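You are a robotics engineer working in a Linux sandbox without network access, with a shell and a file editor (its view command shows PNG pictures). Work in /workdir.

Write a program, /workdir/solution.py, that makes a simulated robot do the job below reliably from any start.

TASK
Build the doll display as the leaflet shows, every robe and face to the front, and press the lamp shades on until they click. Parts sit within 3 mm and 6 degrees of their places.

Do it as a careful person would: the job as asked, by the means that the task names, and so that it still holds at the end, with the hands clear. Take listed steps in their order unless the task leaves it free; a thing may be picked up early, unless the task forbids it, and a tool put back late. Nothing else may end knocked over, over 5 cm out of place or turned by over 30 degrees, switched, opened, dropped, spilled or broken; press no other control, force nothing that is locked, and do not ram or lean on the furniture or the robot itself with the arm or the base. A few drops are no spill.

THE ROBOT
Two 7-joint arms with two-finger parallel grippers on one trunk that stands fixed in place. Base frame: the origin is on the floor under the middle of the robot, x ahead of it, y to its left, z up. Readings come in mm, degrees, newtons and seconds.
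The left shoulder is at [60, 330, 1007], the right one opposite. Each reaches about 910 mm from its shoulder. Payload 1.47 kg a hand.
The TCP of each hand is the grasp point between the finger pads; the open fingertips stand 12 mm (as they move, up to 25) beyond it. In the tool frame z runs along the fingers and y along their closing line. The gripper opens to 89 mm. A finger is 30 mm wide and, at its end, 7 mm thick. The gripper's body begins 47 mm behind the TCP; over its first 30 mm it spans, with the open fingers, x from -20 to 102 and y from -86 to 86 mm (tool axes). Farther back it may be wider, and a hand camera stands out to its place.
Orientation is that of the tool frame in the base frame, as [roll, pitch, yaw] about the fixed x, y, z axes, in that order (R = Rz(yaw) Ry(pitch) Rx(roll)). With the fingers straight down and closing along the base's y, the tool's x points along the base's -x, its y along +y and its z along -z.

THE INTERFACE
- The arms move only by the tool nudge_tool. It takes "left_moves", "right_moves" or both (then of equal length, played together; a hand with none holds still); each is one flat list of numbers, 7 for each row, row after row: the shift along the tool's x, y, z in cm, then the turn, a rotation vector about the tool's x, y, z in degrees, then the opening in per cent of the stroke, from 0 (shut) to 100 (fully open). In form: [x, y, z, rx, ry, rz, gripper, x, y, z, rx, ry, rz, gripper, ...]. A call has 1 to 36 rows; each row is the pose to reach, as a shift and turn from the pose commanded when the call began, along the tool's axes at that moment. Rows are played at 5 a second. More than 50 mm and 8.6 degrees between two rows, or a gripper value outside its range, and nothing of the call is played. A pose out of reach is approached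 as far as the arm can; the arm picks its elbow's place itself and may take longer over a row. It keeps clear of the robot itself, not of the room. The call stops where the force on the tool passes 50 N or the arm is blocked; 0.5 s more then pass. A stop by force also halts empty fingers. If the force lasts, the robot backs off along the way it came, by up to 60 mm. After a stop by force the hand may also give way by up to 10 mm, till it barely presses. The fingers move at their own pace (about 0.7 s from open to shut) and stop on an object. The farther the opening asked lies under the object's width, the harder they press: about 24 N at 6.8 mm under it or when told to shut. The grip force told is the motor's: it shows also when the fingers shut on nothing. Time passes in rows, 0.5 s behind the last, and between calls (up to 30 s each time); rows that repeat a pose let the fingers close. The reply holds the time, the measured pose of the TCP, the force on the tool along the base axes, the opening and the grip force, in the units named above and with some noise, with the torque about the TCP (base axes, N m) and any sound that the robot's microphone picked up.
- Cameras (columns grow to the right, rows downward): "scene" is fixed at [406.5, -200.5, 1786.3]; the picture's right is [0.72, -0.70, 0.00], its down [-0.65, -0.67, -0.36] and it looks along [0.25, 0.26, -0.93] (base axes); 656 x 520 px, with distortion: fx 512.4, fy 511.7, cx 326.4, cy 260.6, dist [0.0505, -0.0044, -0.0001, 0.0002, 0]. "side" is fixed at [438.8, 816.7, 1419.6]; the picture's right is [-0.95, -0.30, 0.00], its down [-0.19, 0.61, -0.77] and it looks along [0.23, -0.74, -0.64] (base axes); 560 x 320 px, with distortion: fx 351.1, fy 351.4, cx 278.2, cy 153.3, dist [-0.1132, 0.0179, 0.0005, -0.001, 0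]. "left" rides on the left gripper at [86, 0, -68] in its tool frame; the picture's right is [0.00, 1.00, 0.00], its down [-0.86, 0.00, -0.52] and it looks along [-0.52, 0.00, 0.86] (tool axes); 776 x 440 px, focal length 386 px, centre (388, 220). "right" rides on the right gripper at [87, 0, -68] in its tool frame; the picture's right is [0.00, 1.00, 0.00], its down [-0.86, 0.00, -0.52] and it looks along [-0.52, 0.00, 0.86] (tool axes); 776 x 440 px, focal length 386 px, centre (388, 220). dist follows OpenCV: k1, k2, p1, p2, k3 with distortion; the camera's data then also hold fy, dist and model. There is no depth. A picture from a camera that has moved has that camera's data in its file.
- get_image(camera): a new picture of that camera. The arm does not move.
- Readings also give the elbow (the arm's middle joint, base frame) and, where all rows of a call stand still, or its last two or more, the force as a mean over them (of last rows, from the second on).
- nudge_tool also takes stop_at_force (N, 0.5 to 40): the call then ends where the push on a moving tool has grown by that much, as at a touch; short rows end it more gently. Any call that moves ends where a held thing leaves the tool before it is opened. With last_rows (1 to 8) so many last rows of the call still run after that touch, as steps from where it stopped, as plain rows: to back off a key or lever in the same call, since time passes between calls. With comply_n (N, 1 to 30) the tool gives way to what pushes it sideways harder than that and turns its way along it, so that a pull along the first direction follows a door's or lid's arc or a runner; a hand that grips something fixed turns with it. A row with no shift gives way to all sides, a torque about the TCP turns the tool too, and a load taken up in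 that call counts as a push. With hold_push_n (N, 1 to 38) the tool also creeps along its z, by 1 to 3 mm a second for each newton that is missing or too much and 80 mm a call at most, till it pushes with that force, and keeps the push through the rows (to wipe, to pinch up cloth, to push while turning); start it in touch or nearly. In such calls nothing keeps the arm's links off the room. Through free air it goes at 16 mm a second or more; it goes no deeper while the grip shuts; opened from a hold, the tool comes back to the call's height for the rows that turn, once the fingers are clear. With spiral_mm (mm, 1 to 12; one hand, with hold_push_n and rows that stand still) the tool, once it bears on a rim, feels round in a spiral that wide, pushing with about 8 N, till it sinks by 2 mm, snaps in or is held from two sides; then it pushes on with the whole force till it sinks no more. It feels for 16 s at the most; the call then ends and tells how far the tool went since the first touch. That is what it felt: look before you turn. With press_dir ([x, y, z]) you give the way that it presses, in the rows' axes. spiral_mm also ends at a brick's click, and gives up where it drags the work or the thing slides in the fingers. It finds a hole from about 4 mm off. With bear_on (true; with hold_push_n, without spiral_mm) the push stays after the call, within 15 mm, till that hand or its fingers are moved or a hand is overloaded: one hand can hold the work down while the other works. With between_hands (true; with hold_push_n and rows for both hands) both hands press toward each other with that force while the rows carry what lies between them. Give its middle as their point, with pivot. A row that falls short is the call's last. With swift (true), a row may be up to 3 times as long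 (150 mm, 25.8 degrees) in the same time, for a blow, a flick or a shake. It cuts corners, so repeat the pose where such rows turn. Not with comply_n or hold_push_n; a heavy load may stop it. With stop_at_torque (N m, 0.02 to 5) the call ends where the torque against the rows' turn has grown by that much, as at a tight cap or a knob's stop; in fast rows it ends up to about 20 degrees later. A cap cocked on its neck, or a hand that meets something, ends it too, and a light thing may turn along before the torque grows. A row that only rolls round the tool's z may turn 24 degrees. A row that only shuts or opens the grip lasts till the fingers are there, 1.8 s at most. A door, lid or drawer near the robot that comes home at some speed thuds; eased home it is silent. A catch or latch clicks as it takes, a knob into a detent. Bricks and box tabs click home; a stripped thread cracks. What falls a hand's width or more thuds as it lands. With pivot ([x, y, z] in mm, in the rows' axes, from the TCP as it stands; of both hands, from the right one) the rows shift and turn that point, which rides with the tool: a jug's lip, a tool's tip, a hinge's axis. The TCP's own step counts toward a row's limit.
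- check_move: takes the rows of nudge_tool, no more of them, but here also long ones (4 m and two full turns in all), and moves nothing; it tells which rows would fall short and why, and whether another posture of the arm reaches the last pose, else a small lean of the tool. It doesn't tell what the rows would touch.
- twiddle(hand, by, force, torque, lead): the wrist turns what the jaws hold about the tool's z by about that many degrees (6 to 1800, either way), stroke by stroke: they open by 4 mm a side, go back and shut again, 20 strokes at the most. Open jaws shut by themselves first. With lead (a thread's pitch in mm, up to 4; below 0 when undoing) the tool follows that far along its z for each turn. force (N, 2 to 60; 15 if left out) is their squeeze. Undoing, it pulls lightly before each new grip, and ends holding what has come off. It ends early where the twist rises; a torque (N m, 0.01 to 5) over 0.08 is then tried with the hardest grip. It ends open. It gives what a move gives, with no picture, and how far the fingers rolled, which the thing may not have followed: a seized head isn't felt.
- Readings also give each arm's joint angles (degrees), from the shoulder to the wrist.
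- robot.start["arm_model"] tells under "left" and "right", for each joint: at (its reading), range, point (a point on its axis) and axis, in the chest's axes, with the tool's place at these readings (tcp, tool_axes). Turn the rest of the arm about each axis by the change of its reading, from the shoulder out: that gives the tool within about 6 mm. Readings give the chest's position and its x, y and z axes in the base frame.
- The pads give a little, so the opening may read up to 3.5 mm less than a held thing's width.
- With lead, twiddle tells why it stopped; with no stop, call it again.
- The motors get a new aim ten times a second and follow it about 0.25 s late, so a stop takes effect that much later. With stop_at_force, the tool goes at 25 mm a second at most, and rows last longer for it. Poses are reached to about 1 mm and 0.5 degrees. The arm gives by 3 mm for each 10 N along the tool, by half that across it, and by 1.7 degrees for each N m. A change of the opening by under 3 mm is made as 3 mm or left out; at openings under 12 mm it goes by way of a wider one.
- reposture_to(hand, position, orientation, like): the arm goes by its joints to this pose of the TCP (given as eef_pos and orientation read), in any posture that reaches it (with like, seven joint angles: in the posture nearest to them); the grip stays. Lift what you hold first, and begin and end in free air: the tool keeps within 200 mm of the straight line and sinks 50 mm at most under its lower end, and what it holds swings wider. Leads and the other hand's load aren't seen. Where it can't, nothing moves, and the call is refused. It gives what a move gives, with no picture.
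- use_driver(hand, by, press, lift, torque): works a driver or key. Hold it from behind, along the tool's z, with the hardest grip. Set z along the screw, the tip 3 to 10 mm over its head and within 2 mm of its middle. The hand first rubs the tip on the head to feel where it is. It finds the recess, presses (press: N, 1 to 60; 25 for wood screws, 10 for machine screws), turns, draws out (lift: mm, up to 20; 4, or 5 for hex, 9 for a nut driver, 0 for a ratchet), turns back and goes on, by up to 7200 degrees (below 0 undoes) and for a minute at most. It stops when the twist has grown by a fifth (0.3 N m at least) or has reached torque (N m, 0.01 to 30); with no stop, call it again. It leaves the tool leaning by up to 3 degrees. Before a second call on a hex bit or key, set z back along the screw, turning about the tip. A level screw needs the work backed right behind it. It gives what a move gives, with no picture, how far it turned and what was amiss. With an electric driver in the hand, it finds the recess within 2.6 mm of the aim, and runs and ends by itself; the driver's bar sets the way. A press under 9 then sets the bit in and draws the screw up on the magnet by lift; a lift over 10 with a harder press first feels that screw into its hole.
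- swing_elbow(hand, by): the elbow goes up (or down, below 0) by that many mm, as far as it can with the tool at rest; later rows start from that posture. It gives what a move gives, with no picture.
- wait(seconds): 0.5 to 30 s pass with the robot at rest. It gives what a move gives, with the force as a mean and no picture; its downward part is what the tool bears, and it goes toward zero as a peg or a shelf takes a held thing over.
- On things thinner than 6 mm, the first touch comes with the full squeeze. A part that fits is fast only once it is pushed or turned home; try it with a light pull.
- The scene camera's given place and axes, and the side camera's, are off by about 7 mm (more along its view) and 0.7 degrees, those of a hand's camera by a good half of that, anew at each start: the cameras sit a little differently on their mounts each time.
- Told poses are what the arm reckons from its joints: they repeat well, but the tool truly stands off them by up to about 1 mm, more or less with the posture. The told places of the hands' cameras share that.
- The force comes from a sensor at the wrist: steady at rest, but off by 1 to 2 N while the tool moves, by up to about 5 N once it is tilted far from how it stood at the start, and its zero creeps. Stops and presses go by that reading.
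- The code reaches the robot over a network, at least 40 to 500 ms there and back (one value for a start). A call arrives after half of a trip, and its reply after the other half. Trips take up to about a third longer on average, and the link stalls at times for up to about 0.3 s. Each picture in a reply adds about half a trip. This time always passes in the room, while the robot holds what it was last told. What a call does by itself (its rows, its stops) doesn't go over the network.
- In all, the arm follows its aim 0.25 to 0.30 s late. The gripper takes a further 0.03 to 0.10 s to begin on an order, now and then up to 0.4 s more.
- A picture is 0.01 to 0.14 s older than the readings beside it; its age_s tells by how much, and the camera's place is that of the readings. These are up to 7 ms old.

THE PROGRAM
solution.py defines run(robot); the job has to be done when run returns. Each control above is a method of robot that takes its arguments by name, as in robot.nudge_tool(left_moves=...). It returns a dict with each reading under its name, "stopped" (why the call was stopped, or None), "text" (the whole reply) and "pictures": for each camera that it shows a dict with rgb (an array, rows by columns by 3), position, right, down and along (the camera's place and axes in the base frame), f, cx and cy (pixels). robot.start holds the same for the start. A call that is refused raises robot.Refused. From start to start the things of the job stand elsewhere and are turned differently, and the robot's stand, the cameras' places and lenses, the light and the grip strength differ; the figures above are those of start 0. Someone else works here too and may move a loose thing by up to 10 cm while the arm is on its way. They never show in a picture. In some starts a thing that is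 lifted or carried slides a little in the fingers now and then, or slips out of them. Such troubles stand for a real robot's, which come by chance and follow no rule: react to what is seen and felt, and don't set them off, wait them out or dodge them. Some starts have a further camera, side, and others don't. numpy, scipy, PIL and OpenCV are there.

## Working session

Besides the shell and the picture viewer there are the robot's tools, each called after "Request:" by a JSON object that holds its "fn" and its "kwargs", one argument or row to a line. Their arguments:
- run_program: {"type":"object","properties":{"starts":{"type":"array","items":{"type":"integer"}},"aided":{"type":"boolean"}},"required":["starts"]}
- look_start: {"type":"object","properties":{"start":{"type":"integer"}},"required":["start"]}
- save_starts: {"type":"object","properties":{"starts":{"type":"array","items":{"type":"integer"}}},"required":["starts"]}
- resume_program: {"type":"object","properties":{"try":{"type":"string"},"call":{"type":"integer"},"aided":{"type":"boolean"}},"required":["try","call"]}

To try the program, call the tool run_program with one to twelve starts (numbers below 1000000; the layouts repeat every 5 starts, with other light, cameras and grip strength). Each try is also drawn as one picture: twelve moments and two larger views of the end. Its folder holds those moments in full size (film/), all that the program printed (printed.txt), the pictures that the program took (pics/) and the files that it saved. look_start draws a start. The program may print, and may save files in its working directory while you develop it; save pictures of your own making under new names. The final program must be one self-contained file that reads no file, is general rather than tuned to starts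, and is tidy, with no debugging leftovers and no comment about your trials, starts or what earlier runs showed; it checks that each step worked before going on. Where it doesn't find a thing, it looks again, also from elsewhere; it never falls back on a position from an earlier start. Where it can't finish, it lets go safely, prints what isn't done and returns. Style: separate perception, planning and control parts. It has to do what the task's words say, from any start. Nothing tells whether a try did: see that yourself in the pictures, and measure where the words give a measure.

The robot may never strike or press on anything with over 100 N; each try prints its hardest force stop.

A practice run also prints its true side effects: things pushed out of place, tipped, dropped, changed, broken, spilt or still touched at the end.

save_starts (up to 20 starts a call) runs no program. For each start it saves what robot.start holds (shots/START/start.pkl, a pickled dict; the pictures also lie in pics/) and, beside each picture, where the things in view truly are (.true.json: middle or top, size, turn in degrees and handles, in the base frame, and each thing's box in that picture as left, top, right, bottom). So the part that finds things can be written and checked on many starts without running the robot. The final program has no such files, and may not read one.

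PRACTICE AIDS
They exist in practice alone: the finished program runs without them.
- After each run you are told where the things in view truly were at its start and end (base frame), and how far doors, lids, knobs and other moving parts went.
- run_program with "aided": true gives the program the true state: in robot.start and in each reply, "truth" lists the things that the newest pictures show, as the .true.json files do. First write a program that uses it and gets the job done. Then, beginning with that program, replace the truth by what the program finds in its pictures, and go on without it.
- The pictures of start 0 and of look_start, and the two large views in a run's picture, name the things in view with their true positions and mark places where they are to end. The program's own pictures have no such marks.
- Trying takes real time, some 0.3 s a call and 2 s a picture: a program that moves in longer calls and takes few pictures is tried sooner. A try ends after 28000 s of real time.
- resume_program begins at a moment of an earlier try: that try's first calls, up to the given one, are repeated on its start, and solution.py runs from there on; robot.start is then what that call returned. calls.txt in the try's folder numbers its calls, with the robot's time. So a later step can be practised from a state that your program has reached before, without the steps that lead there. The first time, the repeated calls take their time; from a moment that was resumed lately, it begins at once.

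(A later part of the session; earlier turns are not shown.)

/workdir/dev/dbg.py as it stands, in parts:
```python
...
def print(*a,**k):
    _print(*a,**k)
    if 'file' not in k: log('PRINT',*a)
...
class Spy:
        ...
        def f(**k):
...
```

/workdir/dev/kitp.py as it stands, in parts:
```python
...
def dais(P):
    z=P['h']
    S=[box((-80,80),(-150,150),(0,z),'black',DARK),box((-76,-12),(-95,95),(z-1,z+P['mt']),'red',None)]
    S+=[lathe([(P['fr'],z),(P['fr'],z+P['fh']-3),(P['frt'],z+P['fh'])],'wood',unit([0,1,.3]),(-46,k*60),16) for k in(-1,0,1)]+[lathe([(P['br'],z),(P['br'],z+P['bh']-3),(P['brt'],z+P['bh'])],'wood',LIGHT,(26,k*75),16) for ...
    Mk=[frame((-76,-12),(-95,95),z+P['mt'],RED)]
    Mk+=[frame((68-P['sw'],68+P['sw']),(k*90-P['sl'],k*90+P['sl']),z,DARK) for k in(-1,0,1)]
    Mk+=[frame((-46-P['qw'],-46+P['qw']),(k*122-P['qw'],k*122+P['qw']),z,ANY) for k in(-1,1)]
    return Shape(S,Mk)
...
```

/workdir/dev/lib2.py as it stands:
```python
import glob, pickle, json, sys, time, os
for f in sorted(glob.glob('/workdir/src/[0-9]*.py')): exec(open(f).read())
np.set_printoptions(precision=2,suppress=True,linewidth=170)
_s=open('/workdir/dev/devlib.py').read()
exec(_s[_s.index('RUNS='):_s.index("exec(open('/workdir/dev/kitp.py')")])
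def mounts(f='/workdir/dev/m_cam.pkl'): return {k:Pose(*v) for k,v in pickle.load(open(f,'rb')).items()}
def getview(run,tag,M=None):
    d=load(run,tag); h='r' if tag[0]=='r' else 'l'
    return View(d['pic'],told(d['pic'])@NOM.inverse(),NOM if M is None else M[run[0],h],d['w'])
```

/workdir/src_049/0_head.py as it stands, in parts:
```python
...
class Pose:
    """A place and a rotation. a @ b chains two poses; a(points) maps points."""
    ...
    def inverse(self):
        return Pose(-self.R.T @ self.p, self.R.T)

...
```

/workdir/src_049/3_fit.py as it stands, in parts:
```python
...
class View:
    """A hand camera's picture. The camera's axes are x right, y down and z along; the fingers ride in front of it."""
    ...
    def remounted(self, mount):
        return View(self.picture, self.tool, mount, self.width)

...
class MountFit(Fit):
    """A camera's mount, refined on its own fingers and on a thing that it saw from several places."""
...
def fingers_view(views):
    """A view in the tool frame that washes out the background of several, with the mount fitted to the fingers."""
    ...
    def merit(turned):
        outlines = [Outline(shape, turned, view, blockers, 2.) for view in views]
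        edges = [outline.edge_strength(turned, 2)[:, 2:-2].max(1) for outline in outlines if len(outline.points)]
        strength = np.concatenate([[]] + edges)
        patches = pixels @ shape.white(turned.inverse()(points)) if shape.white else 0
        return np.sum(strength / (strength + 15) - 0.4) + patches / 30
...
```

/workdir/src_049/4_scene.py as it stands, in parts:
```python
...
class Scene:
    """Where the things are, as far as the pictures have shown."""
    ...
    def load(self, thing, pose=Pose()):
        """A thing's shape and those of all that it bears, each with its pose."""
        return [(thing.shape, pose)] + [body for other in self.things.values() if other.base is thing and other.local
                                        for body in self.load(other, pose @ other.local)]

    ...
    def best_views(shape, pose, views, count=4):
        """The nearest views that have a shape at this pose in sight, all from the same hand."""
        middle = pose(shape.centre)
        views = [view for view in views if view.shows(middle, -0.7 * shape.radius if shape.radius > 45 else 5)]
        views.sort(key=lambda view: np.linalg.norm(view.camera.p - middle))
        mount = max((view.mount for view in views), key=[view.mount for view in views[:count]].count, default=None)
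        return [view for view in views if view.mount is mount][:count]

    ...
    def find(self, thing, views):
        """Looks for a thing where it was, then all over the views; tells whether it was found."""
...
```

```bash
cd /workdir && cat src/3_fit.py
```

```text
# ------------------------------------------------------------------------------------------------ perception

# Each paint's looks beside the table's grey: (red - green) and (blue - green) over brightness, and log brightness.
SWATCHES = [('grey', 0, 0, 0), ('grey', 0, 0, -0.35), ('black', 0.05, -0.02, -0.8), ('black', 0.1, -0.08, -1.4),
            ('white', 0.03, -0.01, 0.4), ('white', 0.07, -0.07, 0.15), ('red', 0.68, 0.02, 0), ('red', 0.62, 0, -0.7),
            ('red', 0.42, 0, 0.25), ('pink', 0.38, 0.11, 0.2), ('pink', 0.33, 0.1, -0.25), ('wood', 0.24, -0.22, 0.05),
            ('wood', 0.28, -0.24, -0.55), ('gold', 0.28, -0.44, -0.3), ('gold', 0.2, -0.45, 0.25),
            ('yellow', 0.21, -0.64, 0.1), ('blue', -0.15, 0.45, -0.5), ('purple', 0.25, 0.52, -0.3),
            ('green', -0.42, -0.3, -0.5)]
PAINTS = sorted({paint for paint, *_ in SWATCHES})
UNSEEN = len(PAINTS)
EXPLAINED = UNSEEN + 1  # added to the number of a paint that a known thing accounts for
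NEAR, FAR = (485, 865), (850, 960)  # two strips of the table, by x; the leaflet stands in the far one


def in_workspace(points, strip=NEAR):
    """Whether points lie over a strip of the table."""
    return np.all((points[..., :2] > (strip[0], -560)) & (points[..., :2] < (strip[1], 660)), axis=-1)


def widened(mask):
    return cv2.dilate(mask.astype(np.uint8), np.ones((5, 5), np.uint8)) > 0


class View:
    """A hand camera's picture. The camera's axes are x right, y down and z along; the fingers ride in front of it."""

    def __init__(self, picture, tool, mount, width):
        self.picture, self.tool, self.mount, self.width = picture, tool, mount, width
        self.rgb = np.asarray(picture['rgb'], np.float32)
        self.f, self.centre = picture['f'], np.array([picture['cx'], picture['cy']]) - 0.5
        self.size = np.array(self.rgb.shape[1::-1])
        self.camera, self.riders = tool @ mount, [(fingers_shape(round(width, 1)), tool)]

    def remounted(self, mount):
        return View(self.picture, self.tool, mount, self.width)

    def shows(self, point, border=0):
        return (point - self.camera.p) @ self.camera.R[:, 2] > 20 and self.contains(self.project(point), border)

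    def project(self, points):
        local = (points - self.camera.p) @ self.camera.R
        return self.centre + self.f * local[..., :2] / np.maximum(local[..., 2:], 1.)

    def at_height(self, pixels, z):
        flat = (pixels - self.centre) / self.f
        rays = np.c_[flat, np.ones(len(flat))] @ self.camera.R.T
        return self.camera.p + rays * ((z - self.camera.p[2]) / np.minimum(rays[:, 2], -1e-3))[:, None]

    def contains(self, pixels, border=3):
        return np.all((pixels > border) & (pixels < self.size - 1 - border), axis=-1)

    def sample(self, pixels):
        grid = pixels.astype(np.float32)
        return cv2.remap(self.rgb, grid[..., 0], grid[..., 1], cv2.INTER_LINEAR, borderMode=cv2.BORDER_REPLICATE)

    def layers(self, bodies):
        """The number of the uppermost solid at each pixel, from 1 on, and the solids and shapes so numbered."""
        pieces = sorted(((pose(solid.points), solid, shape) for shape, pose in bodies for solid in shape.solids),
                        key=lambda piece: piece[0][:, 2].max())
        image = np.zeros(self.rgb.shape[:2], np.uint16)
        for number, (points, _, _) in enumerate(pieces, 1):
            cv2.fillConvexPoly(image, cv2.convexHull(self.project(points).clip(-9999, 9999).astype(np.int32)), number)
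        return image, [piece[1:] for piece in pieces]

    @cached_property
    def paints(self):
        """Each pixel's paint, judged against the grey of the table. The wooden floor counts as grey."""
        pixels = np.mgrid[4:self.size[0]:8, 4:self.size[1]:8].reshape(2, -1).T
        colours = self.rgb[pixels[:, 1], pixels[:, 0]]
        plain = (np.ptp(colours, axis=1) < 0.25 * colours.max(1)) & (colours.max(1) > 90)
        table = plain & in_workspace(self.at_height(pixels, TABLE))
        grey = np.median(colours[table], axis=0) if table.sum() > 30 else np.full(3, 140.)
        relative = (cv2.blur(self.rgb, (3, 3)) + 2) / grey.astype(np.float32)
        red, green, blue = cv2.split(relative)
        bright = np.maximum(np.maximum(red, green), blue)
        warm, cool, level = (red - green) / bright, (blue - green) / bright, np.log(bright)
        distances = [(warm - w) ** 2 + (cool - c) ** 2 + 0.1 * (level - b) ** 2 for _, w, c, b in SWATCHES]
        paints = np.array([PAINTS.index(paint) for paint, *_ in SWATCHES], np.uint8)[np.argmin(distances, axis=0)]
        wood = np.argwhere(paints == PAINTS.index('wood'))
        paints[tuple(wood[~in_workspace(self.at_height(wood[:, ::-1], TABLE))].T)] = PAINTS.index('grey')
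        paints[widened(self.layers(self.riders)[0] > 0)] = UNSEEN
        return paints

    def paint_at(self, paints, points):
        pixels = self.project(points)
        inside = self.contains(pixels, 0)
        u, v = np.moveaxis(np.rint(pixels * inside[..., None]).astype(int), -1, 0)
        return np.where(inside, paints[v, u], UNSEEN)

    def explained(self, bodies):
        """The paints, with those marked that the given shapes account for."""
        paints, (layers, pieces) = self.paints.copy(), self.layers(bodies)
        for index, paint in enumerate(PAINTS):
            shows = [paint == solid.paint or (paint == 'white' and bool(shape.white)) for solid, shape in pieces]
            paints[widened(np.array([False] + shows)[layers]) & (self.paints == index)] += EXPLAINED
        return paints


def likeness(shape, places, turns, views, images):
    """For each pose, how well the paints in the views agree with the shape's and end at its outline (1 at best)."""
    points, normals, paints = shape.spots
    credit = np.tile(0.4 * np.isin(np.arange(EXPLAINED + len(PAINTS)), paints), (len(points), 1))
    credit[np.arange(len(points)), paints] = 1
    points, normals = points @ turns.transpose(0, 2, 1) + places[:, None], normals @ turns.transpose(0, 2, 1)
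    total = seen = 0
    for view, image in zip(views, images):
        if not view.contains(view.project(places), -100).any():
            continue
        facing = np.einsum('hnc,hc->hn', normals, unit(view.camera.p - points[:, 0]))
        found, around = (view.paint_at(image, points + margin * normals) for margin in (0, min(9, 0.2 * shape.radius)))
        rim, facing = np.abs(facing) < 0.3, np.maximum(facing, 0)
        spill = np.sum(rim * (around == paints), axis=1) / (rim.sum(1) + 1)
        weight = facing * (found != UNSEEN) / facing.sum(1, keepdims=True)
        total = total + np.sum(weight * (credit[np.arange(len(paints)), found] - 0.7 * spill[:, None]), axis=1)
        seen = seen + np.sum(weight * np.where(found == paints + EXPLAINED, 0.15, 1), axis=1)
    return total / np.maximum(seen, 0.6)


def spread(pixels, spacing):
    """Even samples along a polyline, as (segment, share of it); those at its sharp corners are left out."""
    steps = np.diff(pixels, axis=0)
    lengths = np.linalg.norm(steps, axis=1)
    ends = np.r_[0, np.cumsum(lengths)]
    at = np.arange(spacing / 2, min(ends[-1], 6000), spacing)
    segment, before, after = (np.clip(np.searchsorted(ends, at + d) - 1, 0, len(steps) - 1) for d in (0, -1.5, 1.5))
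    smooth = np.sum(unit(steps[before]) * unit(steps[after]), axis=1) > 0.6
    return segment[smooth], ((at - ends[segment]) / np.maximum(lengths[segment], 1e-9))[smooth]


class Outline:
    """The edges of a shape that a view should show: points on the shape, outward normals in the picture, tones."""

    def __init__(self, shape, pose, view, blockers=(), spacing=3.):
        rows, first, eye = [np.zeros((0, 9))], 0, view.camera.p
        everywhere = pose(shape.points)
        for index, piece in enumerate(shape.solids + shape.marks):
            start, first = first, first + len(piece.points)
            points = everywhere[start:first]
            if piece.tone is None or ((points - eye) @ view.camera.R[:, 2]).min() < 10:
                continue
            pixels = view.project(points)
            if isinstance(piece, Solid):
                order = cv2.convexHull(pixels.astype(np.float32), clockwise=True, returnPoints=False)[:, 0]
                order, facing = np.r_[order, order[0]], np.ones(len(points), bool)
            else:
                order = np.arange(len(points))
                facing = np.sum(piece.normals @ pose.R.T * unit(eye - points), axis=1) > piece.grazing
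                if not facing.any():
                    continue
            segment, share = spread(pixels[order], spacing)
            a, b = order[segment], order[segment + 1]
            way = unit(pixels[b] - pixels[a])
            rows.append(np.c_[start + a, start + b, share, -way[:, 1], way[:, 0], np.full(len(a), index),
                              np.tile(piece.tone, (len(a), 1))][facing[a]])
        rows = np.concatenate(rows)
        a, b, share = rows[:, 0].astype(int), rows[:, 1].astype(int), rows[:, 2:3]
        points = shape.points[a] * (1 - share) + shape.points[b] * share
        world = pose(points)
        seen = view.contains(view.project(world))
        seen[seen] &= ~shape.hides(pose, eye, world[seen], -0.8, rows[seen, 5].astype(int))
        for other, other_pose in list(blockers) + [rider for rider in view.riders if rider[0] is not shape]:
            seen[seen] &= ~other.hides(other_pose, eye, world[seen], 0.8)
        self.view, self.points, self.rows = view, points[seen], rows[seen]
        self.normals, self.tones = rows[seen, 3:5], rows[seen, 6:]
        distance = np.linalg.norm(pose(shape.centre) - eye)
        self.allowance = max(1., shape.roughness * view.f / distance)  # pixels that an edge may be off

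    def across(self, pose):
        """Where the points fall, in pixels along their normals."""
        return np.sum(self.view.project(pose(self.points)) * self.normals, axis=1)

    def edge_strength(self, pose, reach):
        """How strong an edge of the right tone lies at each half pixel along each normal."""
        offsets = np.arange(-reach, reach + 0.01, 0.5)
        lines = self.view.project(pose(self.points))[:, None] + offsets[:, None] * self.normals[:, None]
        sideways = self.normals[:, None, ::-1] * [1, -1]
        colours = sum(self.view.sample(lines + k * sideways) for k in (-1, 0, 1)) / 3
        inward = -2 * gaussian_filter1d(colours, 1.2, axis=1, order=1)
        size = np.linalg.norm(inward, axis=2)
        toned = np.einsum('nsc,nc->ns', inward, self.tones)
        return np.where(self.tones.any(1)[:, None], np.clip(2.5 * toned, 0, size), size)


def nearest_edges(strength, reach, width):
    """Offset (px) and strength of the most telling edge on each search line."""
    offsets = np.arange(-reach, reach + 0.01, 0.5)
    before, here, after = strength[:, :-2], strength[:, 1:-1], strength[:, 2:]
    peak = (here > before) & (here >= after)
    merit = np.where(peak, here / (here + 12) * np.exp(-(offsets[1:-1] / width) ** 2 / 2), 0)
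    best = merit.argmax(1)[:, None]
    before, here, after = (np.take_along_axis(v, best, 1)[:, 0] for v in (before, here, after))
    shift = np.clip(0.25 * (before - after) / np.minimum(before - 2 * here + after, -1e-6), -0.25, 0.25)
    return offsets[best[:, 0] + 1] + shift, np.where(merit.max(1) > 0, here, 0)


class Fit:
    """The pose at which a shape's edges lie on those in the views.

    slack is how far the guess may be off, along and about the given axes, with turns about a point of the shape.
    count tells how many of the edge samples were met. score is their share, or less if few of them fix one direction.
    """

    def __init__(self, shape, guess, views, slack, blockers=(), axes=np.eye(3), pivot=None):
        self.guess, self.slack, self.axes, self.blockers = guess, np.array(slack, float), axes, blockers
        self.sights = [(shape, view) for view in views]
        self.pivot = guess(shape.centre if pivot is None else pivot)
        self.state = np.zeros(len(slack))
        for breadth in (1., 0.25):
            self.search(breadth)
        for width in (2., 1.2, 0.7):
            self.refine(width)

    @property
    def pose(self):
        return self.pose_at(self.state)

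    def pose_at(self, state):
        move = state * self.slack
        return self.guess.turned(self.axes @ move[3:6], self.pivot).shifted(self.axes @ move[:3])

    def sighted_at(self, state):
        """The pose to be drawn in each view."""
        return [self.pose_at(state)] * len(self.sights)

    def linearise(self, spacing):
        """The outlines with their poses, and how their samples move with the state."""
        steps = np.r_[np.zeros((1, len(self.state))), 1e-3 * np.eye(len(self.state))]
        outlines, slopes = [], [np.zeros((0, len(self.state)))]
        for (shape, view), poses in zip(self.sights, zip(*(self.sighted_at(self.state + step) for step in steps))):
            outline = Outline(shape, poses[0], view, self.blockers, spacing * max(1., shape.radius / 70))
            if len(outline.points):
                places = np.array([outline.across(pose) for pose in poses])
                outlines.append((outline, poses[0]))
                slopes.append(1e3 * (places[1:] - places[0]).T)
        return outlines, np.concatenate(slopes)

    def search(self, breadth):
        """A random search over the slack that narrows in on the best overlap with strong edges."""
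        outlines, slopes = self.linearise(4.5)
        if not outlines:
            return
        extent = breadth * np.percentile(np.linalg.norm(slopes, axis=1), 90)
        reach = int(np.clip(1.5 * extent + 3, 4, 90))
        strength = np.concatenate([outline.edge_strength(pose, reach) for outline, pose in outlines])
        strength = (strength / (strength + 12)).astype(np.float32)
        strength[:, [0, -1]] = 0
        random, lines = np.random.default_rng(0), np.arange(len(strength))
        tries, scatter = np.zeros((1, 6)), 0.7 * breadth
        for count in (1500, 600, 600, 600):
            tries = np.r_[tries, random.choice(tries, count) + scatter * random.normal(size=(count, 6))]
            blur = max(1., 0.25 * extent * scatter / breadth)
            table = gaussian_filter1d(maximum_filter1d(strength, 2 * int(blur) + 1, axis=1), blur, axis=1)
            columns = np.clip(np.rint(2 * (tries @ slopes.T + reach)), 0, 4 * reach).astype(int)
            merit = table[lines, columns].mean(1) - 0.004 * np.sum((tries + self.state) ** 2, axis=1)
            tries, scatter = tries[np.argsort(-merit)[:20]], 0.35 * scatter
        self.state = self.state + tries[0]

    def refine(self, width):
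        """A robust least-squares step onto the edges within about width pixels."""
        self.outlines, slopes = self.linearise(3.)
        self.score, self.count, self.samples = 0, 0, len(slopes)
        if not self.outlines:
            return
        strength = np.concatenate([outline.edge_strength(pose, 6) for outline, pose in self.outlines])
        offsets, strength = nearest_edges(strength, 6, 1.5 * width)
        step = np.zeros(len(self.state))
        for _ in range(5):
            weights = strength ** 2 / (strength ** 2 + 100) / (1 + ((offsets - slopes @ step) / width) ** 2) ** 2
            normal = slopes.T @ (weights[:, None] * slopes) + np.eye(len(step))
            step = np.linalg.solve(normal, slopes.T @ (weights * offsets) - self.state)
        self.state = self.state + step
        self.judge(offsets - slopes @ step, strength, slopes[:, :3] / self.slack[:3])

    def judge(self, misses, strength, shifts):
        """Sets the score. The arm's poses are a little off, so each of many views may be off as a whole."""
        met, ends = [], np.cumsum([len(outline.points) for outline, _ in self.outlines])[:-1]
        for (outline, _), miss, edge in zip(self.outlines, np.split(misses, ends), np.split(strength > 4, ends)):
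            if len(self.sights) > 2:
                normals = outline.normals * (edge / (1 + (miss / 2) ** 2))[:, None]
                drift = np.linalg.solve(normals.T @ outline.normals + 5 * np.eye(2), normals.T @ miss)
                miss = miss - outline.normals @ drift.clip(-1.5, 1.5)
            met.append(edge & (np.abs(miss) < outline.allowance))
        met, floor = np.concatenate(met), 0.01 * np.sum(shifts ** 2) * np.eye(3)
        weakest = eigvalsh(shifts[met].T @ shifts[met] + met.mean() * floor, shifts.T @ shifts + floor)[0]
        self.score, self.count = min(met.mean(), weakest + 0.35), int(met.sum())


def simplest_fit(shape, guess, views, slack, *details, doubt=0., slides=()):
    """Like Fit, but a thing is taken to have shifted or turned much only where that explains the views better.

    doubt speaks against any turn; slides are sinkings that are tried as well. No pose gains by hiding edges.
    """
    moves = [(0, 0.12, 0.12), (0, 1, 0.12)] + [(slide, 0.5, 0.12) for slide in slides]
    best, found, expected = -1, None, 0
    for slide, shifted, turned in moves + [(0, 0.12, 1), (0, 1, 1), (0, 3.5, 3.5)]:
        cost = 0.025 * (shifted + turned) + doubt * (turned >= 1) + 0.11 * (slide > 0)
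        if 0.97 - cost > best:
            fit = Fit(shape, guess.shifted(-slide * UP), views, np.repeat([shifted, turned], 3) * slack, *details)
            expected = expected or fit.samples
            merit = fit.score * min(1, (fit.samples + 1) / (expected + 1)) - cost
            if merit > best:
                best, found = merit, fit
    return found


class MountFit(Fit):
    """A camera's mount, refined on its own fingers and on a thing that it saw from several places."""

    def __init__(self, hand_view, shape, guess, views):
        self.guess, self.pivot, self.axes, self.blockers = guess, guess.p, np.eye(3), ()
        self.slack, self.state = np.array([4, 4, 4, 0.1, 0.1, 1, 2, 2, 2, 0.5, 0.5, 0.5]), np.zeros(12)
        self.sights = [(hand_view.riders[0][0], hand_view)] * 3 + [(shape, view) for view in views]
        for width in (3., 2., 2., 1.2, 0.7, 0.7):
            self.refine(width)
        self.mount = hand_view.camera @ self.error(self.state)

    def error(self, state):
        move = (state * self.slack)[6:]
        return Pose(move[:3], rotation('xyz', *move[3:]))

    def sighted_at(self, state):
        back, poses = self.error(state).inverse(), [Pose()] * 3 + [self.pose_at(state)] * (len(self.sights) - 3)
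        return [view.camera @ back @ view.camera.inverse() @ pose for (_, view), pose in zip(self.sights, poses)]


def fingers_view(views):
    """A view in the tool frame that washes out the background of several, with the mount fitted to the fingers."""
    picture = dict(views[0].picture, rgb=np.percentile([view.rgb for view in views], 75, axis=0))
    view = View(picture, Pose(), views[0].mount, views[0].width)
    for slack in (7, 2):
        seen = Fit(view.riders[0][0], Pose(), [view], [slack] * 3 + [0.5] * 3, pivot=view.camera.p).pose
        view = view.remounted(seen.inverse() @ view.camera)
    return view


def whiteness(shape, pose, views, blockers):
    """Points all over a shape's main solid, each with the pixels that show it white less those in its own paint."""
    main, pixels = shape.solids[0], 0
    points, normals = main.surface(main.radius / 20)
    points, normals = pose(points), normals @ pose.R.T
    for view in views:
        rays, found = view.camera.p - points, view.paint_at(view.paints, points)
        facing = np.sum(normals * unit(rays), axis=1)
        shown = (facing > 0.2) & ~shape.hides(pose, view.camera.p, points, -0.4, np.zeros(len(points), int))
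        for other, other_pose in blockers:
            shown[shown] &= ~other.hides(other_pose, view.camera.p, points[shown])
        sign = 1 * np.isin(found, [PAINTS.index('white'), PAINTS.index('grey')]) - (found == PAINTS.index(main.paint))
        pixels = pixels + sign * shown * facing * (main.radius / 20 * view.f) ** 2 / np.sum(rays ** 2, axis=1)
    return points, pixels


def best_spin(shape, pose, views, blockers):
    """The pose turned about its own axis so that the shape's edges and white patches agree best with the views."""
    points, pixels = whiteness(shape, pose, views, blockers) if shape.white else (None, None)

    def merit(turned):
        outlines = [Outline(shape, turned, view, blockers, 2.) for view in views]
        edges = [outline.edge_strength(turned, 2)[:, 2:-2].max(1) for outline in outlines if len(outline.points)]
        strength = np.concatenate([[]] + edges)
        patches = pixels @ shape.white(turned.inverse()(points)) if shape.white else 0
        return np.sum(strength / (strength + 15) - 0.4) + patches / 30
    best = max((pose @ Pose.upright((0, 0, 0), spin) for spin in range(0, 360, 8)), key=merit)
    return best if merit(best) > merit(pose) + 8 else pose


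class Terrain:
    """How high the things stand, as maps that leave more and more room round them."""
    CELL, CORNER, SIZE = 1.5, np.array([330, -720]), np.array([440, 980])
    MARGINS = (0, 1, 2, 4, 8)  # cells

    def __init__(self, bodies):
        heights = np.full(self.SIZE, TABLE, np.float32)
        for shape, pose in bodies:
            for solid in shape.solids:
                patch = tuple(slice(along.min() - 1, along.max() + 2) for along in self.cells(pose(solid.points)))
                x, y = np.mgrid[patch] * self.CELL + self.CORNER[:, None, None]
                enter, leave = solid.crossing(pose.inverse()(np.dstack([x, y, 0 * x])), pose.R[2], 0.75)
                heights[patch] = np.maximum(heights[patch], np.where(enter < leave, leave - 0.75, 0))
        self.maps = [cv2.dilate(heights, cv2.getStructuringElement(cv2.MORPH_ELLIPSE, (2 * m + 1,) * 2))
                     for m in self.MARGINS]

    def cells(self, points):
        cells = np.clip(np.rint((points[..., :2] - self.CORNER) / self.CELL).astype(np.int32), 1, self.SIZE - 2)
        return cells[..., 0], cells[..., 1]

    def height(self, points):
        return self.maps[0][self.cells(points)]

    def room(self, clouds):
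        """How many of the margins each cloud of points keeps. Its lowest points may come close to the ground."""
        cells, z = self.cells(clouds), clouds[..., 2]
        allowance = 0.3 + 0.4 * (z - z.min(-1, keepdims=True))
        return sum(np.all(z - np.minimum(allowance, 0.3 + margin * self.CELL) > heights[cells], axis=-1)
                   for margin, heights in zip(self.MARGINS, self.maps))

    def lift(self, clouds):
        """How far each cloud of points has to rise to be well clear."""
        return np.max(self.maps[-1][self.cells(clouds)] + 12 - clouds[..., 2], axis=-1)

    def admits(self, cloud):
        return self.lift(cloud) < 6


def nearness(places, point):
    """From 1 at a point down to 0 far from it; 1 everywhere without a point."""
    return 1 if point is None else 1 / (1 + np.sum((places[:, :2] - point[:2]) ** 2, axis=1) / 100 ** 2)


def seeds(shape, views, images, ground, strip, lying, missed, random):
    """Tries that put a spot of the shape where the views agree on its paint, more of them near where it was missed.

    A try is x and y of the middle, heading, lean and spin.
    """
    points, _, paints = shape.spots
    cells = np.mgrid[strip[0] + 3:strip[1]:4, -556:660:4].reshape(2, -1).T
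    places = np.c_[cells, ground.height(cells) + (10 if lying else shape.centre[2])]
    found = np.array([view.paint_at(image, places) for view, image in zip(views, images)])
    tries = []
    for paint in np.unique(paints):
        agreement = np.sum(found == paint, axis=0) / (np.sum(found != UNSEEN, axis=0) + 0.5)
        votes = nearness(cells, missed) * agreement ** 3 + 1e-12
        count = int(300 + 2000 * np.mean(paints == paint))
        angles = random.uniform(0, 360, (count, 3)) * [1, 0.5 * lying, lying]
        spots = np.einsum('nij,nj->ni', rotation('ZYZ', *angles.T),
                          random.choice(points[paints == paint], count) - shape.centre)
        tries.append(np.c_[random.choice(cells, count, p=votes / votes.sum()) - 0.7 * spots[:, :2], angles])
    return np.concatenate(tries)


def leaders(order, places, axes, radius, count):
    """The best few tries of each of several groups that differ in place or axis; at most five groups to a place."""
    groups = []
    while len(order) and len(groups) < count:
        here = np.linalg.norm(places - places[order[0]], axis=1) < radius
        alike = here[order] & (axes[order] @ axes[order[0]] > 0.75)
        groups.append(order[alike][:6])
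        order = order[~(here[order] if sum(here[group[0]] for group in groups) >= 5 else alike)]
    return groups


def propose(shape, views, known, ground, strip, lying, missed):
    """Likely poses of a shape that rests on the ground, upright or lying in any way; best first."""
    random, images = np.random.default_rng(0), [view.explained(known) for view in views]
    tries = seeds(shape, views, images, ground, strip, lying, missed, random)
    scatter = np.array([0.4 * shape.radius] * 2 + [40, 25 * lying, 60 * lying])
    corners, count = shape.points[ConvexHull(shape.points).vertices], 12 if lying else 3
    corners = corners[::1 + len(corners) // 100] - shape.centre
    for _ in range(6):
        turns = rotation('ZYZ', *tries[:, 2:].T)
        hulls = corners @ turns.transpose(0, 2, 1)
        heights = np.max(ground.height(hulls[..., :2] + tries[:, None, :2]) - hulls[..., 2], axis=1)
        places = np.c_[tries[:, :2], heights] - turns @ shape.centre
        merit = likeness(shape, places, turns, views, images) * in_workspace(tries, strip)
        merit *= 0.7 + 0.3 * nearness(tries, missed)
        groups = leaders(np.argsort(-merit), tries[:, :2], turns[:, :, 2], min(shape.radius, 30), count + 2)
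        best = [(merit[group[0]], Pose(places[group[0]], turns[group[0]])) for group in groups]
        tries = tries[np.concatenate(groups)]
        tries = np.r_[tries, random.choice(tries, 200 * count) + scatter * random.normal(size=(200 * count, 5))]
        scatter = 0.55 * scatter
    return [pose for merit, pose in best[:count] if merit > 0.2]
```

```bash
cd /workdir && cat dev/lib3.py dev/show.py; sed -n 1,200p dev/dbg.py | head -120; ls dev; ls runs/049_start113 | head; ls runs/049_start113/pics | head -12; python3 dev/show.py 049_start113 1,2,3,4,5,6 0.6 3
```

```text
exec(open('/workdir/dev/lib2.py').read())
class A:
    def __init__(s,st,h):
        s.hand=h; s.side=1 if h=='left' else -1; s.chain=Chain(st,h); s.width=OPEN
        s.pose=Pose(st[h+'_eef_pos'],rotation('xyz',*st[h+'_orientation'])); s.joints=np.radians(st[h+'_joint angles'])
def ht(R): return round(np.degrees(np.arctan2(R[0,1],-R[1,1]))),round(np.degrees(np.arcsin(R[2,0])))
def state(run,c):
    import glob
    S=pickle.load(open(glob.glob('/workdir/runs/%s*/state_c%d.pkl'%(run,c))[0],'rb')); sc=Scene(); arms=[A(S['start'],h) for h in('left','right')]
    for n,(base,loc,v) in S['things'].items():
        t=sc.things[n]; t.base={**sc.things,'left':arms[0],'right':arms[1]}.get(base); t.local=loc and Pose(*loc); vars(t).update(v)
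    return sc,arms,Planner(sc,arms),S['start']
# show.py run n[,n..] [scale] [cols]: views with the fits made on them ; n:name crops to that thing
exec(open('/workdir/dev/lib2.py').read())
def rundir(r): return sorted(glob.glob(f'/workdir/runs/{r}*'))[0]
@lru_cache(None)
def _mount(run,h): return Pose(*pickle.load(open(f"{rundir(run)}/mount_{h}.pkl",'rb')))
def vload(run,n):
    d=pickle.load(open(f'{rundir(run)}/v{n:03d}.pkl','rb')); v=View(d['pic'],Pose(*d['tool']),_mount(run,d['hand']),d['w']); v.d=d; return v
def fits(run):
    f=open(rundir(run)+'/fits.pkl','rb'); L=[]
    while True:
        try: L.append(pickle.load(f))
        except EOFError: return L
def scene_of(v):
    sc=Scene()
    for t in sc.things.values(): t.local=None; t.base=None
    for n,(p,R,b) in v.d['state'].items(): sc.things[n].put(Pose(p,R),None)
    return sc
if __name__=='__main__':
    run=sys.argv[1]; F=fits(run); ims=[]; scale=float(sys.argv[3]) if len(sys.argv)>3 else 1; size=None
    for a in sys.argv[2].split(','):
        n,_,name=a.partition(':'); n=int(n); v=vload(run,n); sc=scene_of(v); it={}
        for nm,ns,p,R,s in F:
            if n in ns and name in nm and (nm not in it or ns[-1]==n): it[nm]=(Outline(sc.things[nm].shape,Pose(p,R),v,sc.bodies(sc.things[nm])),Pose(p,R))
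        im=draw(v,list(it.values()),4 if name else scale,15 if name else None); size=size or (name and 500)
        cv2.putText(im,a,(5,25),0,.8,(0,255,255),2); ims.append(im)
    mont(ims,int(sys.argv[4]) if len(sys.argv)>4 else 2,size=size or None)


# ======================= dev hooks =======================
import pickle, time, traceback, sys, os
np.set_printoptions(precision=1,suppress=True,linewidth=200)
_LOG=open('log.txt','w',buffering=1); _T0=time.time(); _ST=dict(n=0,t=0,calls=0,truth=None)
def log(*a): print('[%4d %4.0f c%d]'%(time.time()-_T0,_ST['t'],_ST['calls']),*a,file=_LOG)
_print=print
def print(*a,**k):
    _print(*a,**k)
    if 'file' not in k: log('PRINT',*a)
def ht(R): return '(%d,%d)'%(round(np.degrees(np.arctan2(R[0,1],-R[1,1]))),round(np.degrees(np.arcsin(R[2,0]))))
import warnings; warnings.simplefilter('ignore')
def eul(R): return Rotation.from_matrix(R).as_euler('xyz',degrees=True)
class Spy:
    def __init__(s,r): s.r=r; s.start=r.start; s.Refused=r.Refused
    def __getattr__(s,n):
        def f(**k):
            _ST['calls']+=1
            try: r=getattr(s.r,n)(**k)
            except s.Refused as e: log('REFUSED',n,str(e)[:150]); raise
            _ST['t']=r.get('time',_ST['t'])
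            if n=='get_image': _ST['truth']=r.get('truth')
            o={a:b for a,b in k.items() if not a.endswith('moves')}
            if n=='check_move' and 'every row is in reach' not in r['text']: log('   check:',r['text'][:300].replace('\n',' | '))
            if n=='reposture_to' and _ST['b'].scene.held_by(_ST['b'].arms[k['hand']=='right']): log('   SWING WITH LOAD')
            if n=='reposture_to' and VERBOSE: log('   repo',np.array(r[k['hand']+'_eef_pos']),np.array(k['like']).astype(int),np.array(r[k['hand']+'_joint angles']).astype(int))
            if n=='nudge_tool':
                h='left' if 'left_moves' in k else 'right'
                extra=[l.replace('the force on the tool changed by as much as was asked','FORCE').replace('; the commanded pose is now the measured one','') for l in r['text'].split('\n') if not l.startswith(('left_','right_','time','chest','truth')) and 'joints allow' not in l]
                if 'press_dir' in o: o.pop('press_dir')
                if 'hold_push_n' in o or o.get('stop_at_force',0) not in (0,3,15) or r['stopped'] or VERBOSE: log('   nudge',h[0],len(k[h+'_moves'])//7,o,np.array(r[h+'_eef_pos']),'F',np.array(r[h+'_contact_force']),np.array(r[h+'_joint angles']).astype(int) if VERBOSE else '','w%.1f'%r[h+'_width'],' | '.join(extra)[:330])
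                elif any('heard' in l for l in extra): log('   sound',extra)
            return r
        return f
VERBOSE=False
def _wrap(cls,name,after):
    old=getattr(cls,name)
    def new(*a,**k):
        r=old(*a,**k); after(r,*a,**k); return r
    setattr(cls,name,new)
def _looked(v,arm):
    _ST['n']+=1; v.n=_ST['n']; v.picture['n']=v.n
    sc=_ST['b'].scene
    st={n:(t.pose.p,t.pose.R,getattr(t.base,'name',getattr(t.base,'hand',None))) for n,t in sc.things.items() if t.known}
    pickle.dump(dict(pic=v.picture,tool=(v.tool.p,v.tool.R),mount=(arm.mount.p,arm.mount.R),w=v.width,hand=arm.hand,state=st,truth=_ST['truth']),open('v%03d.pkl'%v.n,'wb'))
    log('  look',v.n,arm.hand[0],arm.pose.p,ht(arm.pose.R),'w%.1f'%arm.width,'ag%d'%arm.chain.agility(arm.joints))
_wrap(Arm,'look',_looked)
def _true(thing,pose):
    T=_ST['truth']
    if isinstance(T,dict): T=T.get('things')
    if not T: return ''
    key={'hatted':'hatted','crowned':'crowned'}.get(thing.name.split()[0],thing.name.split()[-1])
    c=pose(thing.shape.centre); L=[t for t in T if key in t['name']]
    if not L: return ''
    t=min(L,key=lambda t:np.linalg.norm(np.array(t['centre'])-c))
    if np.linalg.norm(np.array(t['centre'])-c)>25: return ''
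    return 'TRUE d%s foot %g yaw %g tilt %g'%(np.array(t['centre'][:2])-c[:2],t['foot_top_z'][0],wrap(t['yaw']+90),t['tilt'])
_acc=Scene.accept
def _accept(s,thing,fit,*a):
    before=thing.pose; r=_acc(s,thing,fit,*a); d=before.inverse()@fit.pose
    ns=[v.picture.get('n') for _,v in fit.sights]
    log('  fit',thing.name,'held' if thing.held else '',ns,'OK' if r else 'FAIL','%.2f/%d'%(fit.score,fit.count),'d',fit.pose.p-before.p,eul(d.R),'at',fit.pose.p,eul(fit.pose.R),_true(thing,fit.pose))
    pickle.dump((thing.name,ns,fit.pose.p,fit.pose.R,fit.score),_FITS); _FITS.flush()
    return r
_FITS=open('fits.pkl','wb')
Scene.accept=_accept
_wrap(Scene,'find',lambda r,s,t,v:log('  find',t.name,r,*((t.pose.p,eul(t.pose.R)) if r else ())))
_wrap(Planner,'transfer',lambda r,s,t,*a:(t.held and r and r.base is t.support and not r.sink>1) or log('  plan',t.name,*((r.arm.hand,ht((t.pose@r.grip).R),ht((r.target@r.grip).R),getattr(r.base,'name',None),r.target.p,round(r.target.yaw,1),'grip',r.grip.p,eul(r.grip.R),'PINCH %s'%r.jaws if r.jaws!=t.kind.jaws else '') if r else ['NONE'])))
_wrap(Builder,'pick',lambda r,s,t,tr:log('  lifted',t.base.force))
_wrap(Builder,'withdraw',lambda r,s,a,t,*x,**k:log('  PLACED',t.name,'seated',t.seated,'turn %.1f'%t.turn))
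_wrap(Arm,'set_fingers',lambda r,a,o:log('   fingers',o,'w%.1f'%a.width,a.pose.p,'F',a.force))
_wrap(Builder,'calibrate',lambda r,s,a:(pickle.dump((a.mount.p,a.mount.R),open('mount_%s.pkl'%a.hand,'wb')),log('  mount',a.mount.p,eul(a.mount.R))))
_ins=Builder.insert
def _insert(s,arm,thing,goal,tr):
    log('  insert',thing.name,'goal',goal.p,'sink %.1f'%tr.sink)
    try: return _ins(s,arm,thing,goal,tr)
    finally: log('  inserted, tool-goal',arm.pose.p-goal.p,'F',arm.force)
Builder.insert=_insert
_fp=Builder.advance
def _advance(s,thing):
    log('=====',thing.name,s.attempts[thing]); _save(s); return _fp(s,thing)
Builder.advance=_advance
_np=Builder.next_part
def _next(s):
    if not ONLY: return _np(s)
    return next((t for t in s.scene.parts if any(o in t.name for o in ONLY) and not t.done and not (t.entered and s.attempts[t]>=9)),None)
Builder.next_part=_next
_insp=Builder.inspect
def _inspect(s):
    log('===== inspect'); _save(s); return _insp(s)
Builder.inspect=_inspect
ONLY=[]; RESUME=None; LIMIT=2
class Enough(Exception): pass
_rec=Builder.recover
def _recover(s,*a,**k):
    _ST['rec']=_ST.get('rec',0)+1
    if _ST['rec']>LIMIT: raise Enough()
    _save(s); return _rec(s,*a,**k)
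Builder.recover=_recover
def _save(b):
    S=dict(things={n:(getattr(t.base,'name',getattr(t.base,'hand',None)),t.local and (t.local.p,t.local.R),{k:v for k,v in vars(t).items() if isinstance(v,(bool,int,np.bool_))}) for n,t in b.scene.things.items()},
           origins={n:(getattr(t.origin[0],'name',None),t.origin[1].p,t.origin[1].R) for n,t in b.scene.things.items() if t.origin},
           jaws=[a.jaws and (a.jaws.shut,a.jaws.open) for a in b.arms],missed={n:t.missed for n,t in b.scene.things.items()},arms=[((a.mount.p,a.mount.R),a.opening) for a in b.arms],start=_ST['start'])
    pickle.dump(S,open('state_c%d.pkl'%_ST['calls'],'wb'))
def _load(spy):
    import glob
    global RESUME
    if isinstance(RESUME,list): RESUME=min(RESUME,key=lambda r:abs(float(open('/workdir/runs/%s/calls.txt'%r[0]).read().split('\n')[r[1]-1].split()[1])-spy.start['time']))
    S=pickle.load(open(glob.glob('/workdir/runs/%s*/state_c%d.pkl'%RESUME)[0],'rb')); now=spy.start; spy.start=_ST['start']=S['start']
    b=Builder(spy); _ST['calls']=RESUME[1]; now=spy.r.wait(seconds=.5); _ST['calls']+=1
    for a,(m,o) in zip(b.arms,S['arms']):
        a.note(now); a.mount=Pose(*m); a.opening=o; pickle.dump(m,open('mount_%s.pkl'%a.hand,'wb'))
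    for n,(base,loc,v) in S['things'].items():
        t=b.scene.things[n]; t.base={**b.scene.things,'left':b.arms[0],'right':b.arms[1]}.get(base); t.local=loc and Pose(*loc); vars(t).update(v)
    for n,(base,p,R) in S.get('origins',{}).items(): b.scene.things[n].origin=b.scene.things.get(base),Pose(p,R)
    for n,m in S.get('missed',{}).items(): b.scene.things[n].missed=m
    for a,j in zip(b.arms,S.get('jaws',[None]*2)): a.jaws=Jaws(*j) if j else (b.scene.held_by(a) or b.scene.parts[0]).kind.jaws
    b.begin=lambda:None
    return b
PAR.pkl
b7.py
b8.py
ba.py
ba2.py
ba_cam.pkl
base.py
crop.py
dbg.py
devlib.py
dg.py
e1.py
e2.py
e3.py
e4.py
ed.py
exp_lean.py
f.sh
f1.py
f2.py
f3.py
fall.py
g.sh
h1.py
h2.py
h3.py
ins.py
kin.py
kitp.py
lg.sh
lib2.py
lib3.py
m0.pkl
m_cam.pkl
m_tool.pkl
mk.sh
mont.py
poses.pkl
r1.py
r2.py
s0_head.py
s1_solids.py
s3_fit.py
sc.py
shove_ctl.txt
shove_plan.txt
show.py
slides.py
sm.sh
sp.py
t1.py
t10.py
t11.py
t12.py
t13.py
t14.py
t15.py
t16.py
t17.py
t18.py
t2.py
t3.py
t4.py
t5.py
t6.py
t7.py
t8.py
t9.py
t_kin.py
th.py
tr.py
u1.py
u2.py
u3.py
u4.py
u6.py
u7.py
u8.py
unw.py
wrap.py
x_arm.py
yaw.py
calls.txt
film
film.png
fits.pkl
log.txt
mount_left.pkl
mount_right.pkl
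pics
printed.txt
solution.py
000_left.json
000_left.png
000_right.json
000_right.png
000_scene.json
000_scene.png
000_side.json
000_side.png
007_left.json
007_left.png
012_left.json
012_left.png
```

View /tmp/a.png

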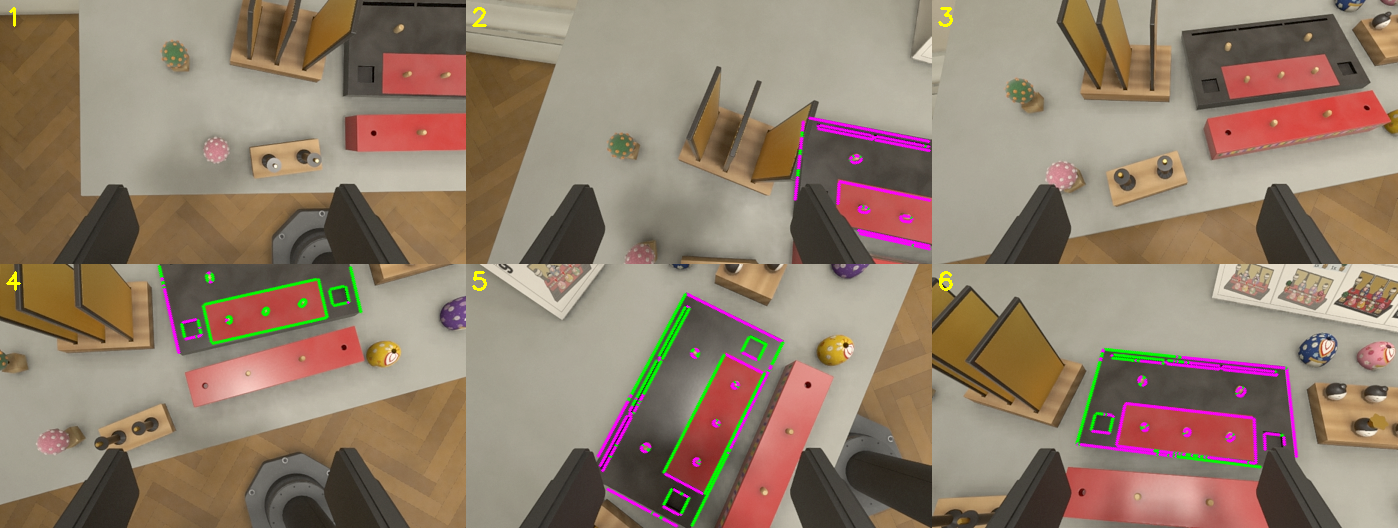

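```bash
cd /workdir && cat dev/lib2.py | head -30; ls -d runs/*/v012.pkl | wc -l; ls -d runs/*/v012.pkl | sed 's/runs.//; s/.v012.pkl//' | tr '\n' ' '; grep -l "find dais False" runs/*/log.txt; grep -h "  mount" runs/04[7-9]*/log.txt | cut -c18- | head -40
```

```text
import glob, pickle, json, sys, time, os
for f in sorted(glob.glob('/workdir/src/[0-9]*.py')): exec(open(f).read())
np.set_printoptions(precision=2,suppress=True,linewidth=170)
_s=open('/workdir/dev/devlib.py').read()
exec(_s[_s.index('RUNS='):_s.index("exec(open('/workdir/dev/kitp.py')")])
def mounts(f='/workdir/dev/m_cam.pkl'): return {k:Pose(*v) for k,v in pickle.load(open(f,'rb')).items()}
def getview(run,tag,M=None):
    d=load(run,tag); h='r' if tag[0]=='r' else 'l'
    return View(d['pic'],told(d['pic'])@NOM.inverse(),NOM if M is None else M[run[0],h],d['w'])
105
010_start1 011_start1 012_start1 013_start1 015_start1 016_start1 018_start1 019_start1 020_start1 022_start1 023_start1 024_start1 025_start0 025_start1 028_start20 028_start21 028_start22 028_start23 028_start24 028_start25 028_start26 028_start27 028_start28 028_start29 029_start30 029_start31 029_start32 029_start33 029_start34 030_start31 032_start35 032_start36 032_start37 032_start38 032_start39 032_start40 032_start41 032_start42 036_start43 036_start44 036_start45 036_start46 036_start47 036_start48 036_start49 036_start50 036_start51 036_start52 037_start53 037_start54 037_start55 037_start56 037_start57 037_start58 038_start59 038_start60 038_start61 038_start62 040_start69 040_start70 040_start71 040_start72 041_start73 041_start74 041_start75 041_start76 042_start77 042_start78 042_start79 042_start80 042_start81 042_start82 042_start83 042_start84 042_start85 042_start86 043_start87 043_start89 044_start87 044_start90 045_start91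 045_start92 045_start93 045_start94 045_start95 045_start96 046_start96 047_start100 047_start101 047_start95 047_start97 047_start98 047_start99 048_start102 048_start103 048_start104 048_start105 048_start106 048_start107 049_start108 049_start109 049_start110 049_start111 049_start112 049_start113 runs/011_start1/log.txt
runs/029_start30/log.txt
runs/029_start33/log.txt
runs/032_start36/log.txt
runs/049_start113/log.txt
 mount [ 88.   -3.  -64.1] [-30.5  -0.   89.8]
 mount [ 86.7  -1.7 -64.7] [-31.3   0.   89.9]
 mount [ 91.6   1.5 -64.2] [-31.5   0.4  89.5]
 mount [ 83.7  -1.7 -63.2] [-31.3   0.1  90. ]
 mount [ 89.8   2.  -60.9] [-31.2  -0.1  90.5]
 mount [ 83.1  -0.5 -64.9] [-31.6   0.1  90.4]
 mount [ 82.6  -1.2 -61. ] [-31.1   0.5  90. ]
 mount [ 82.6   1.2 -63.8] [-31.1   0.3  90. ]
 mount [ 86.    4.8 -71.2] [-31.3   0.   89.9]
 mount [ 81.8   0.7 -66.7] [-31.1   0.4  90.2]
 mount [ 85.3   2.2 -70.7] [-31.4  -0.2  90.3]
 mount [ 83.9   1.5 -66.2] [-31.3  -0.2  90.3]
 mount [ 89.3   0.8 -70.3] [-31.1   0.1  90.5]
 mount [ 78.5  -1.3 -60.4] [-31.1   0.1  90. ]
 mount [ 85.4   2.2 -59.2] [-31.7   0.4  90.1]
 mount [ 83.1  -4.9 -63.2] [-31.   -0.1  90. ]
 mount [ 85.9   3.4 -63.3] [-31.5  -0.   89.9]
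 mount [ 87.5   0.4 -72.5] [-31.2  -0.1  90. ]
 mount [ 82.   -0.7 -68.8] [-31.    0.1  89.9]
 mount [ 83.6  -1.6 -60.9] [-31.2   0.1  90.1]
 mount [ 90.1  -1.  -71.8] [-31.    0.1  90.5]
 mount [ 88.   -1.4 -63.4] [-31.5  -0.1  89.6]
 mount [ 82.2   1.1 -65.5] [-31.2   0.1  90.4]
 mount [ 85.9   1.1 -70.6] [-31.3   0.1  90.4]
 mount [ 83.9   0.8 -71.8] [-30.9   0.1  90. ]
 mount [ 84.1   0.5 -64. ] [-30.6  -0.4  90. ]
 mount [ 80.3   0.8 -59.4] [-31.2  -0.1  90. ]
 mount [ 87.2  -3.2 -66. ] [-31.5  -0.5  89.5]
 mount [ 78.2  -1.4 -62.4] [-31.5   0.2  90. ]
 mount [ 88.   -2.1 -73. ] [-31.4  -0.   90.2]
 mount [ 86.5   0.6 -66.5] [-31.1  -0.1  89.9]
 mount [ 83.7   0.2 -65.4] [-31.1   0.3  90.1]
 mount [ 86.8  -0.5 -70.3] [-31.3   0.1  90. ]
 mount [ 85.1   2.2 -61.9] [-30.9  -0.5  90.3]
 mount [ 83.3   0.5 -61.4] [-30.6   0.2  90.1]
 mount [ 82.7   4.  -69.5] [-31.2  -0.3  90.2]
```

```bash
cd /workdir && cat > dev/c1.py <<'E'
exec(open('/workdir/dev/lib2.py').read())
def eul(R): return Rotation.from_matrix(R).as_euler('xyz',degrees=True)
def tour(run,h):
    V=[]
    for n in range(1,13):
        d=pickle.load(open(f'/workdir/runs/{run}/v{n:03d}.pkl','rb'))
        if d['hand']==h and (n<=6)==(h=='left'):
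            if not V: m=Pose(*d['mount'])
            V.append(View(d['pic'],Pose(*d['tool']),m,d['w']))
    return V
if __name__=='__main__':
  for run in sys.argv[1:]:
    for h in ('left','right'):
        V=tour(run,h); t=time.time(); hv=fingers_view(V); m=hv.camera
        sc=Scene(); sc.GOOD=0.15; dais=sc.dais; W=[v.remounted(m) for v in V]
        if not sc.find(dais,W): print(run,h,'NONE'); continue
        s0=sc.merit(dais,dais.shape,dais.pose,3,W)[0]
        near=sc.best_views(dais.shape,dais.pose,W,6); f=MountFit(hv,dais.shape,dais.pose,near); m2=f.mount
        W2=[v.remounted(m2) for v in V]; s1,p=sc.merit(dais,dais.shape,f.pose,3,W2)
        d=m.inverse()@m2
        print(run,h[0],'told',V[0].mount.p,eul(V[0].mount.R),'fingers',m.p,eul(m.R),'%.2f -> %.2f (%.2f)'%(s0,s1,f.score),'d',d.p,eul(d.R),p.p,'%.0fs'%(time.time()-t),flush=True)
E
export OMP_NUM_THREADS=1; python3 dev/c1.py 049_start113 029_start30 029_start33 032_start36 2>&1 | cut -c1-220
```

```text
049_start113 l told [ 86.46  -1.15 -67.74] [-31.24   0.1   90.03] fingers [ 83.28   0.46 -61.42] [-30.58   0.15  90.08] 0.58 -> 0.82 (0.86) d [ 0.85 -0.8   0.36] [-0.51 -0.37  0.1 ] [727.17  62.21 738.64] 5s
049_start113 r told [ 87.02  -1.   -67.35] [-31.22   0.06  90.03] fingers [ 82.32   4.02 -69.9 ] [-30.91  -0.34  90.13] 0.87 -> 0.91 (0.95) d [ 0.03 -0.52  0.18] [-0.31  0.    0.04] [725.38  58.19 738.71] 3s
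029_start30 l told [ 86.88  -1.4  -67.95] [-31.16  -0.09  90.05] fingers [ 87.63  -4.85 -70.51] [-31.05   0.43  90.14] 0.87 -> 0.90 (0.94) d [ 0.21 -0.37  0.06] [-0.23 -0.14 -0.09] [715.31  64.72 740.46] 3s
029_start30 r told [ 87.27  -0.74 -67.01] [-31.17  -0.05  90.07] fingers [ 86.56  -2.56 -66.05] [-30.53   0.18  90.41] 0.84 -> 0.91 (0.95) d [-0.51 -0.45  0.2 ] [-0.28  0.23 -0.03] [715.86  61.9  740.43] 3s
029_start33 l told [ 86.57  -0.95 -68.1 ] [-31.08   0.01  90.07] fingers [ 86.62   4.14 -75.94] [-31.12  -0.25  90.09] 0.88 -> 0.92 (0.96) d [ 0.53 -0.47  0.2 ] [-0.25 -0.21  0.08] [726.62  59.4  740.54] 3s
029_start33 r told [ 86.8   -0.75 -67.5 ] [-31.09   0.03  90.06] fingers [ 85.27   2.4  -65.65] [-31.01  -0.2   89.87] 0.83 -> 0.89 (0.93) d [-0.15 -0.38  0.14] [-0.24  0.09  0.02] [725.09  59.08 739.55] 3s
032_start36 l told [ 85.98   1.13 -67.95] [-31.2    0.04  90.08] fingers [ 94.84  -1.2  -63.32] [-31.02   0.24  90.11] 0.89 -> 0.92 (0.94) d [ 0.28 -0.49  0.23] [-0.28 -0.1   0.07] [730.08  48.2  741.08] 3s
032_start36 r told [ 85.88   0.35 -67.15] [-31.21   0.04  90.05] fingers [ 87.12   4.18 -68.45] [-30.61  -0.03  89.9 ] 0.89 -> 0.92 (0.95) d [-0.57 -0.41  0.1 ] [-0.24  0.25 -0.04] [727.63  48.42 738.82] 3s
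```

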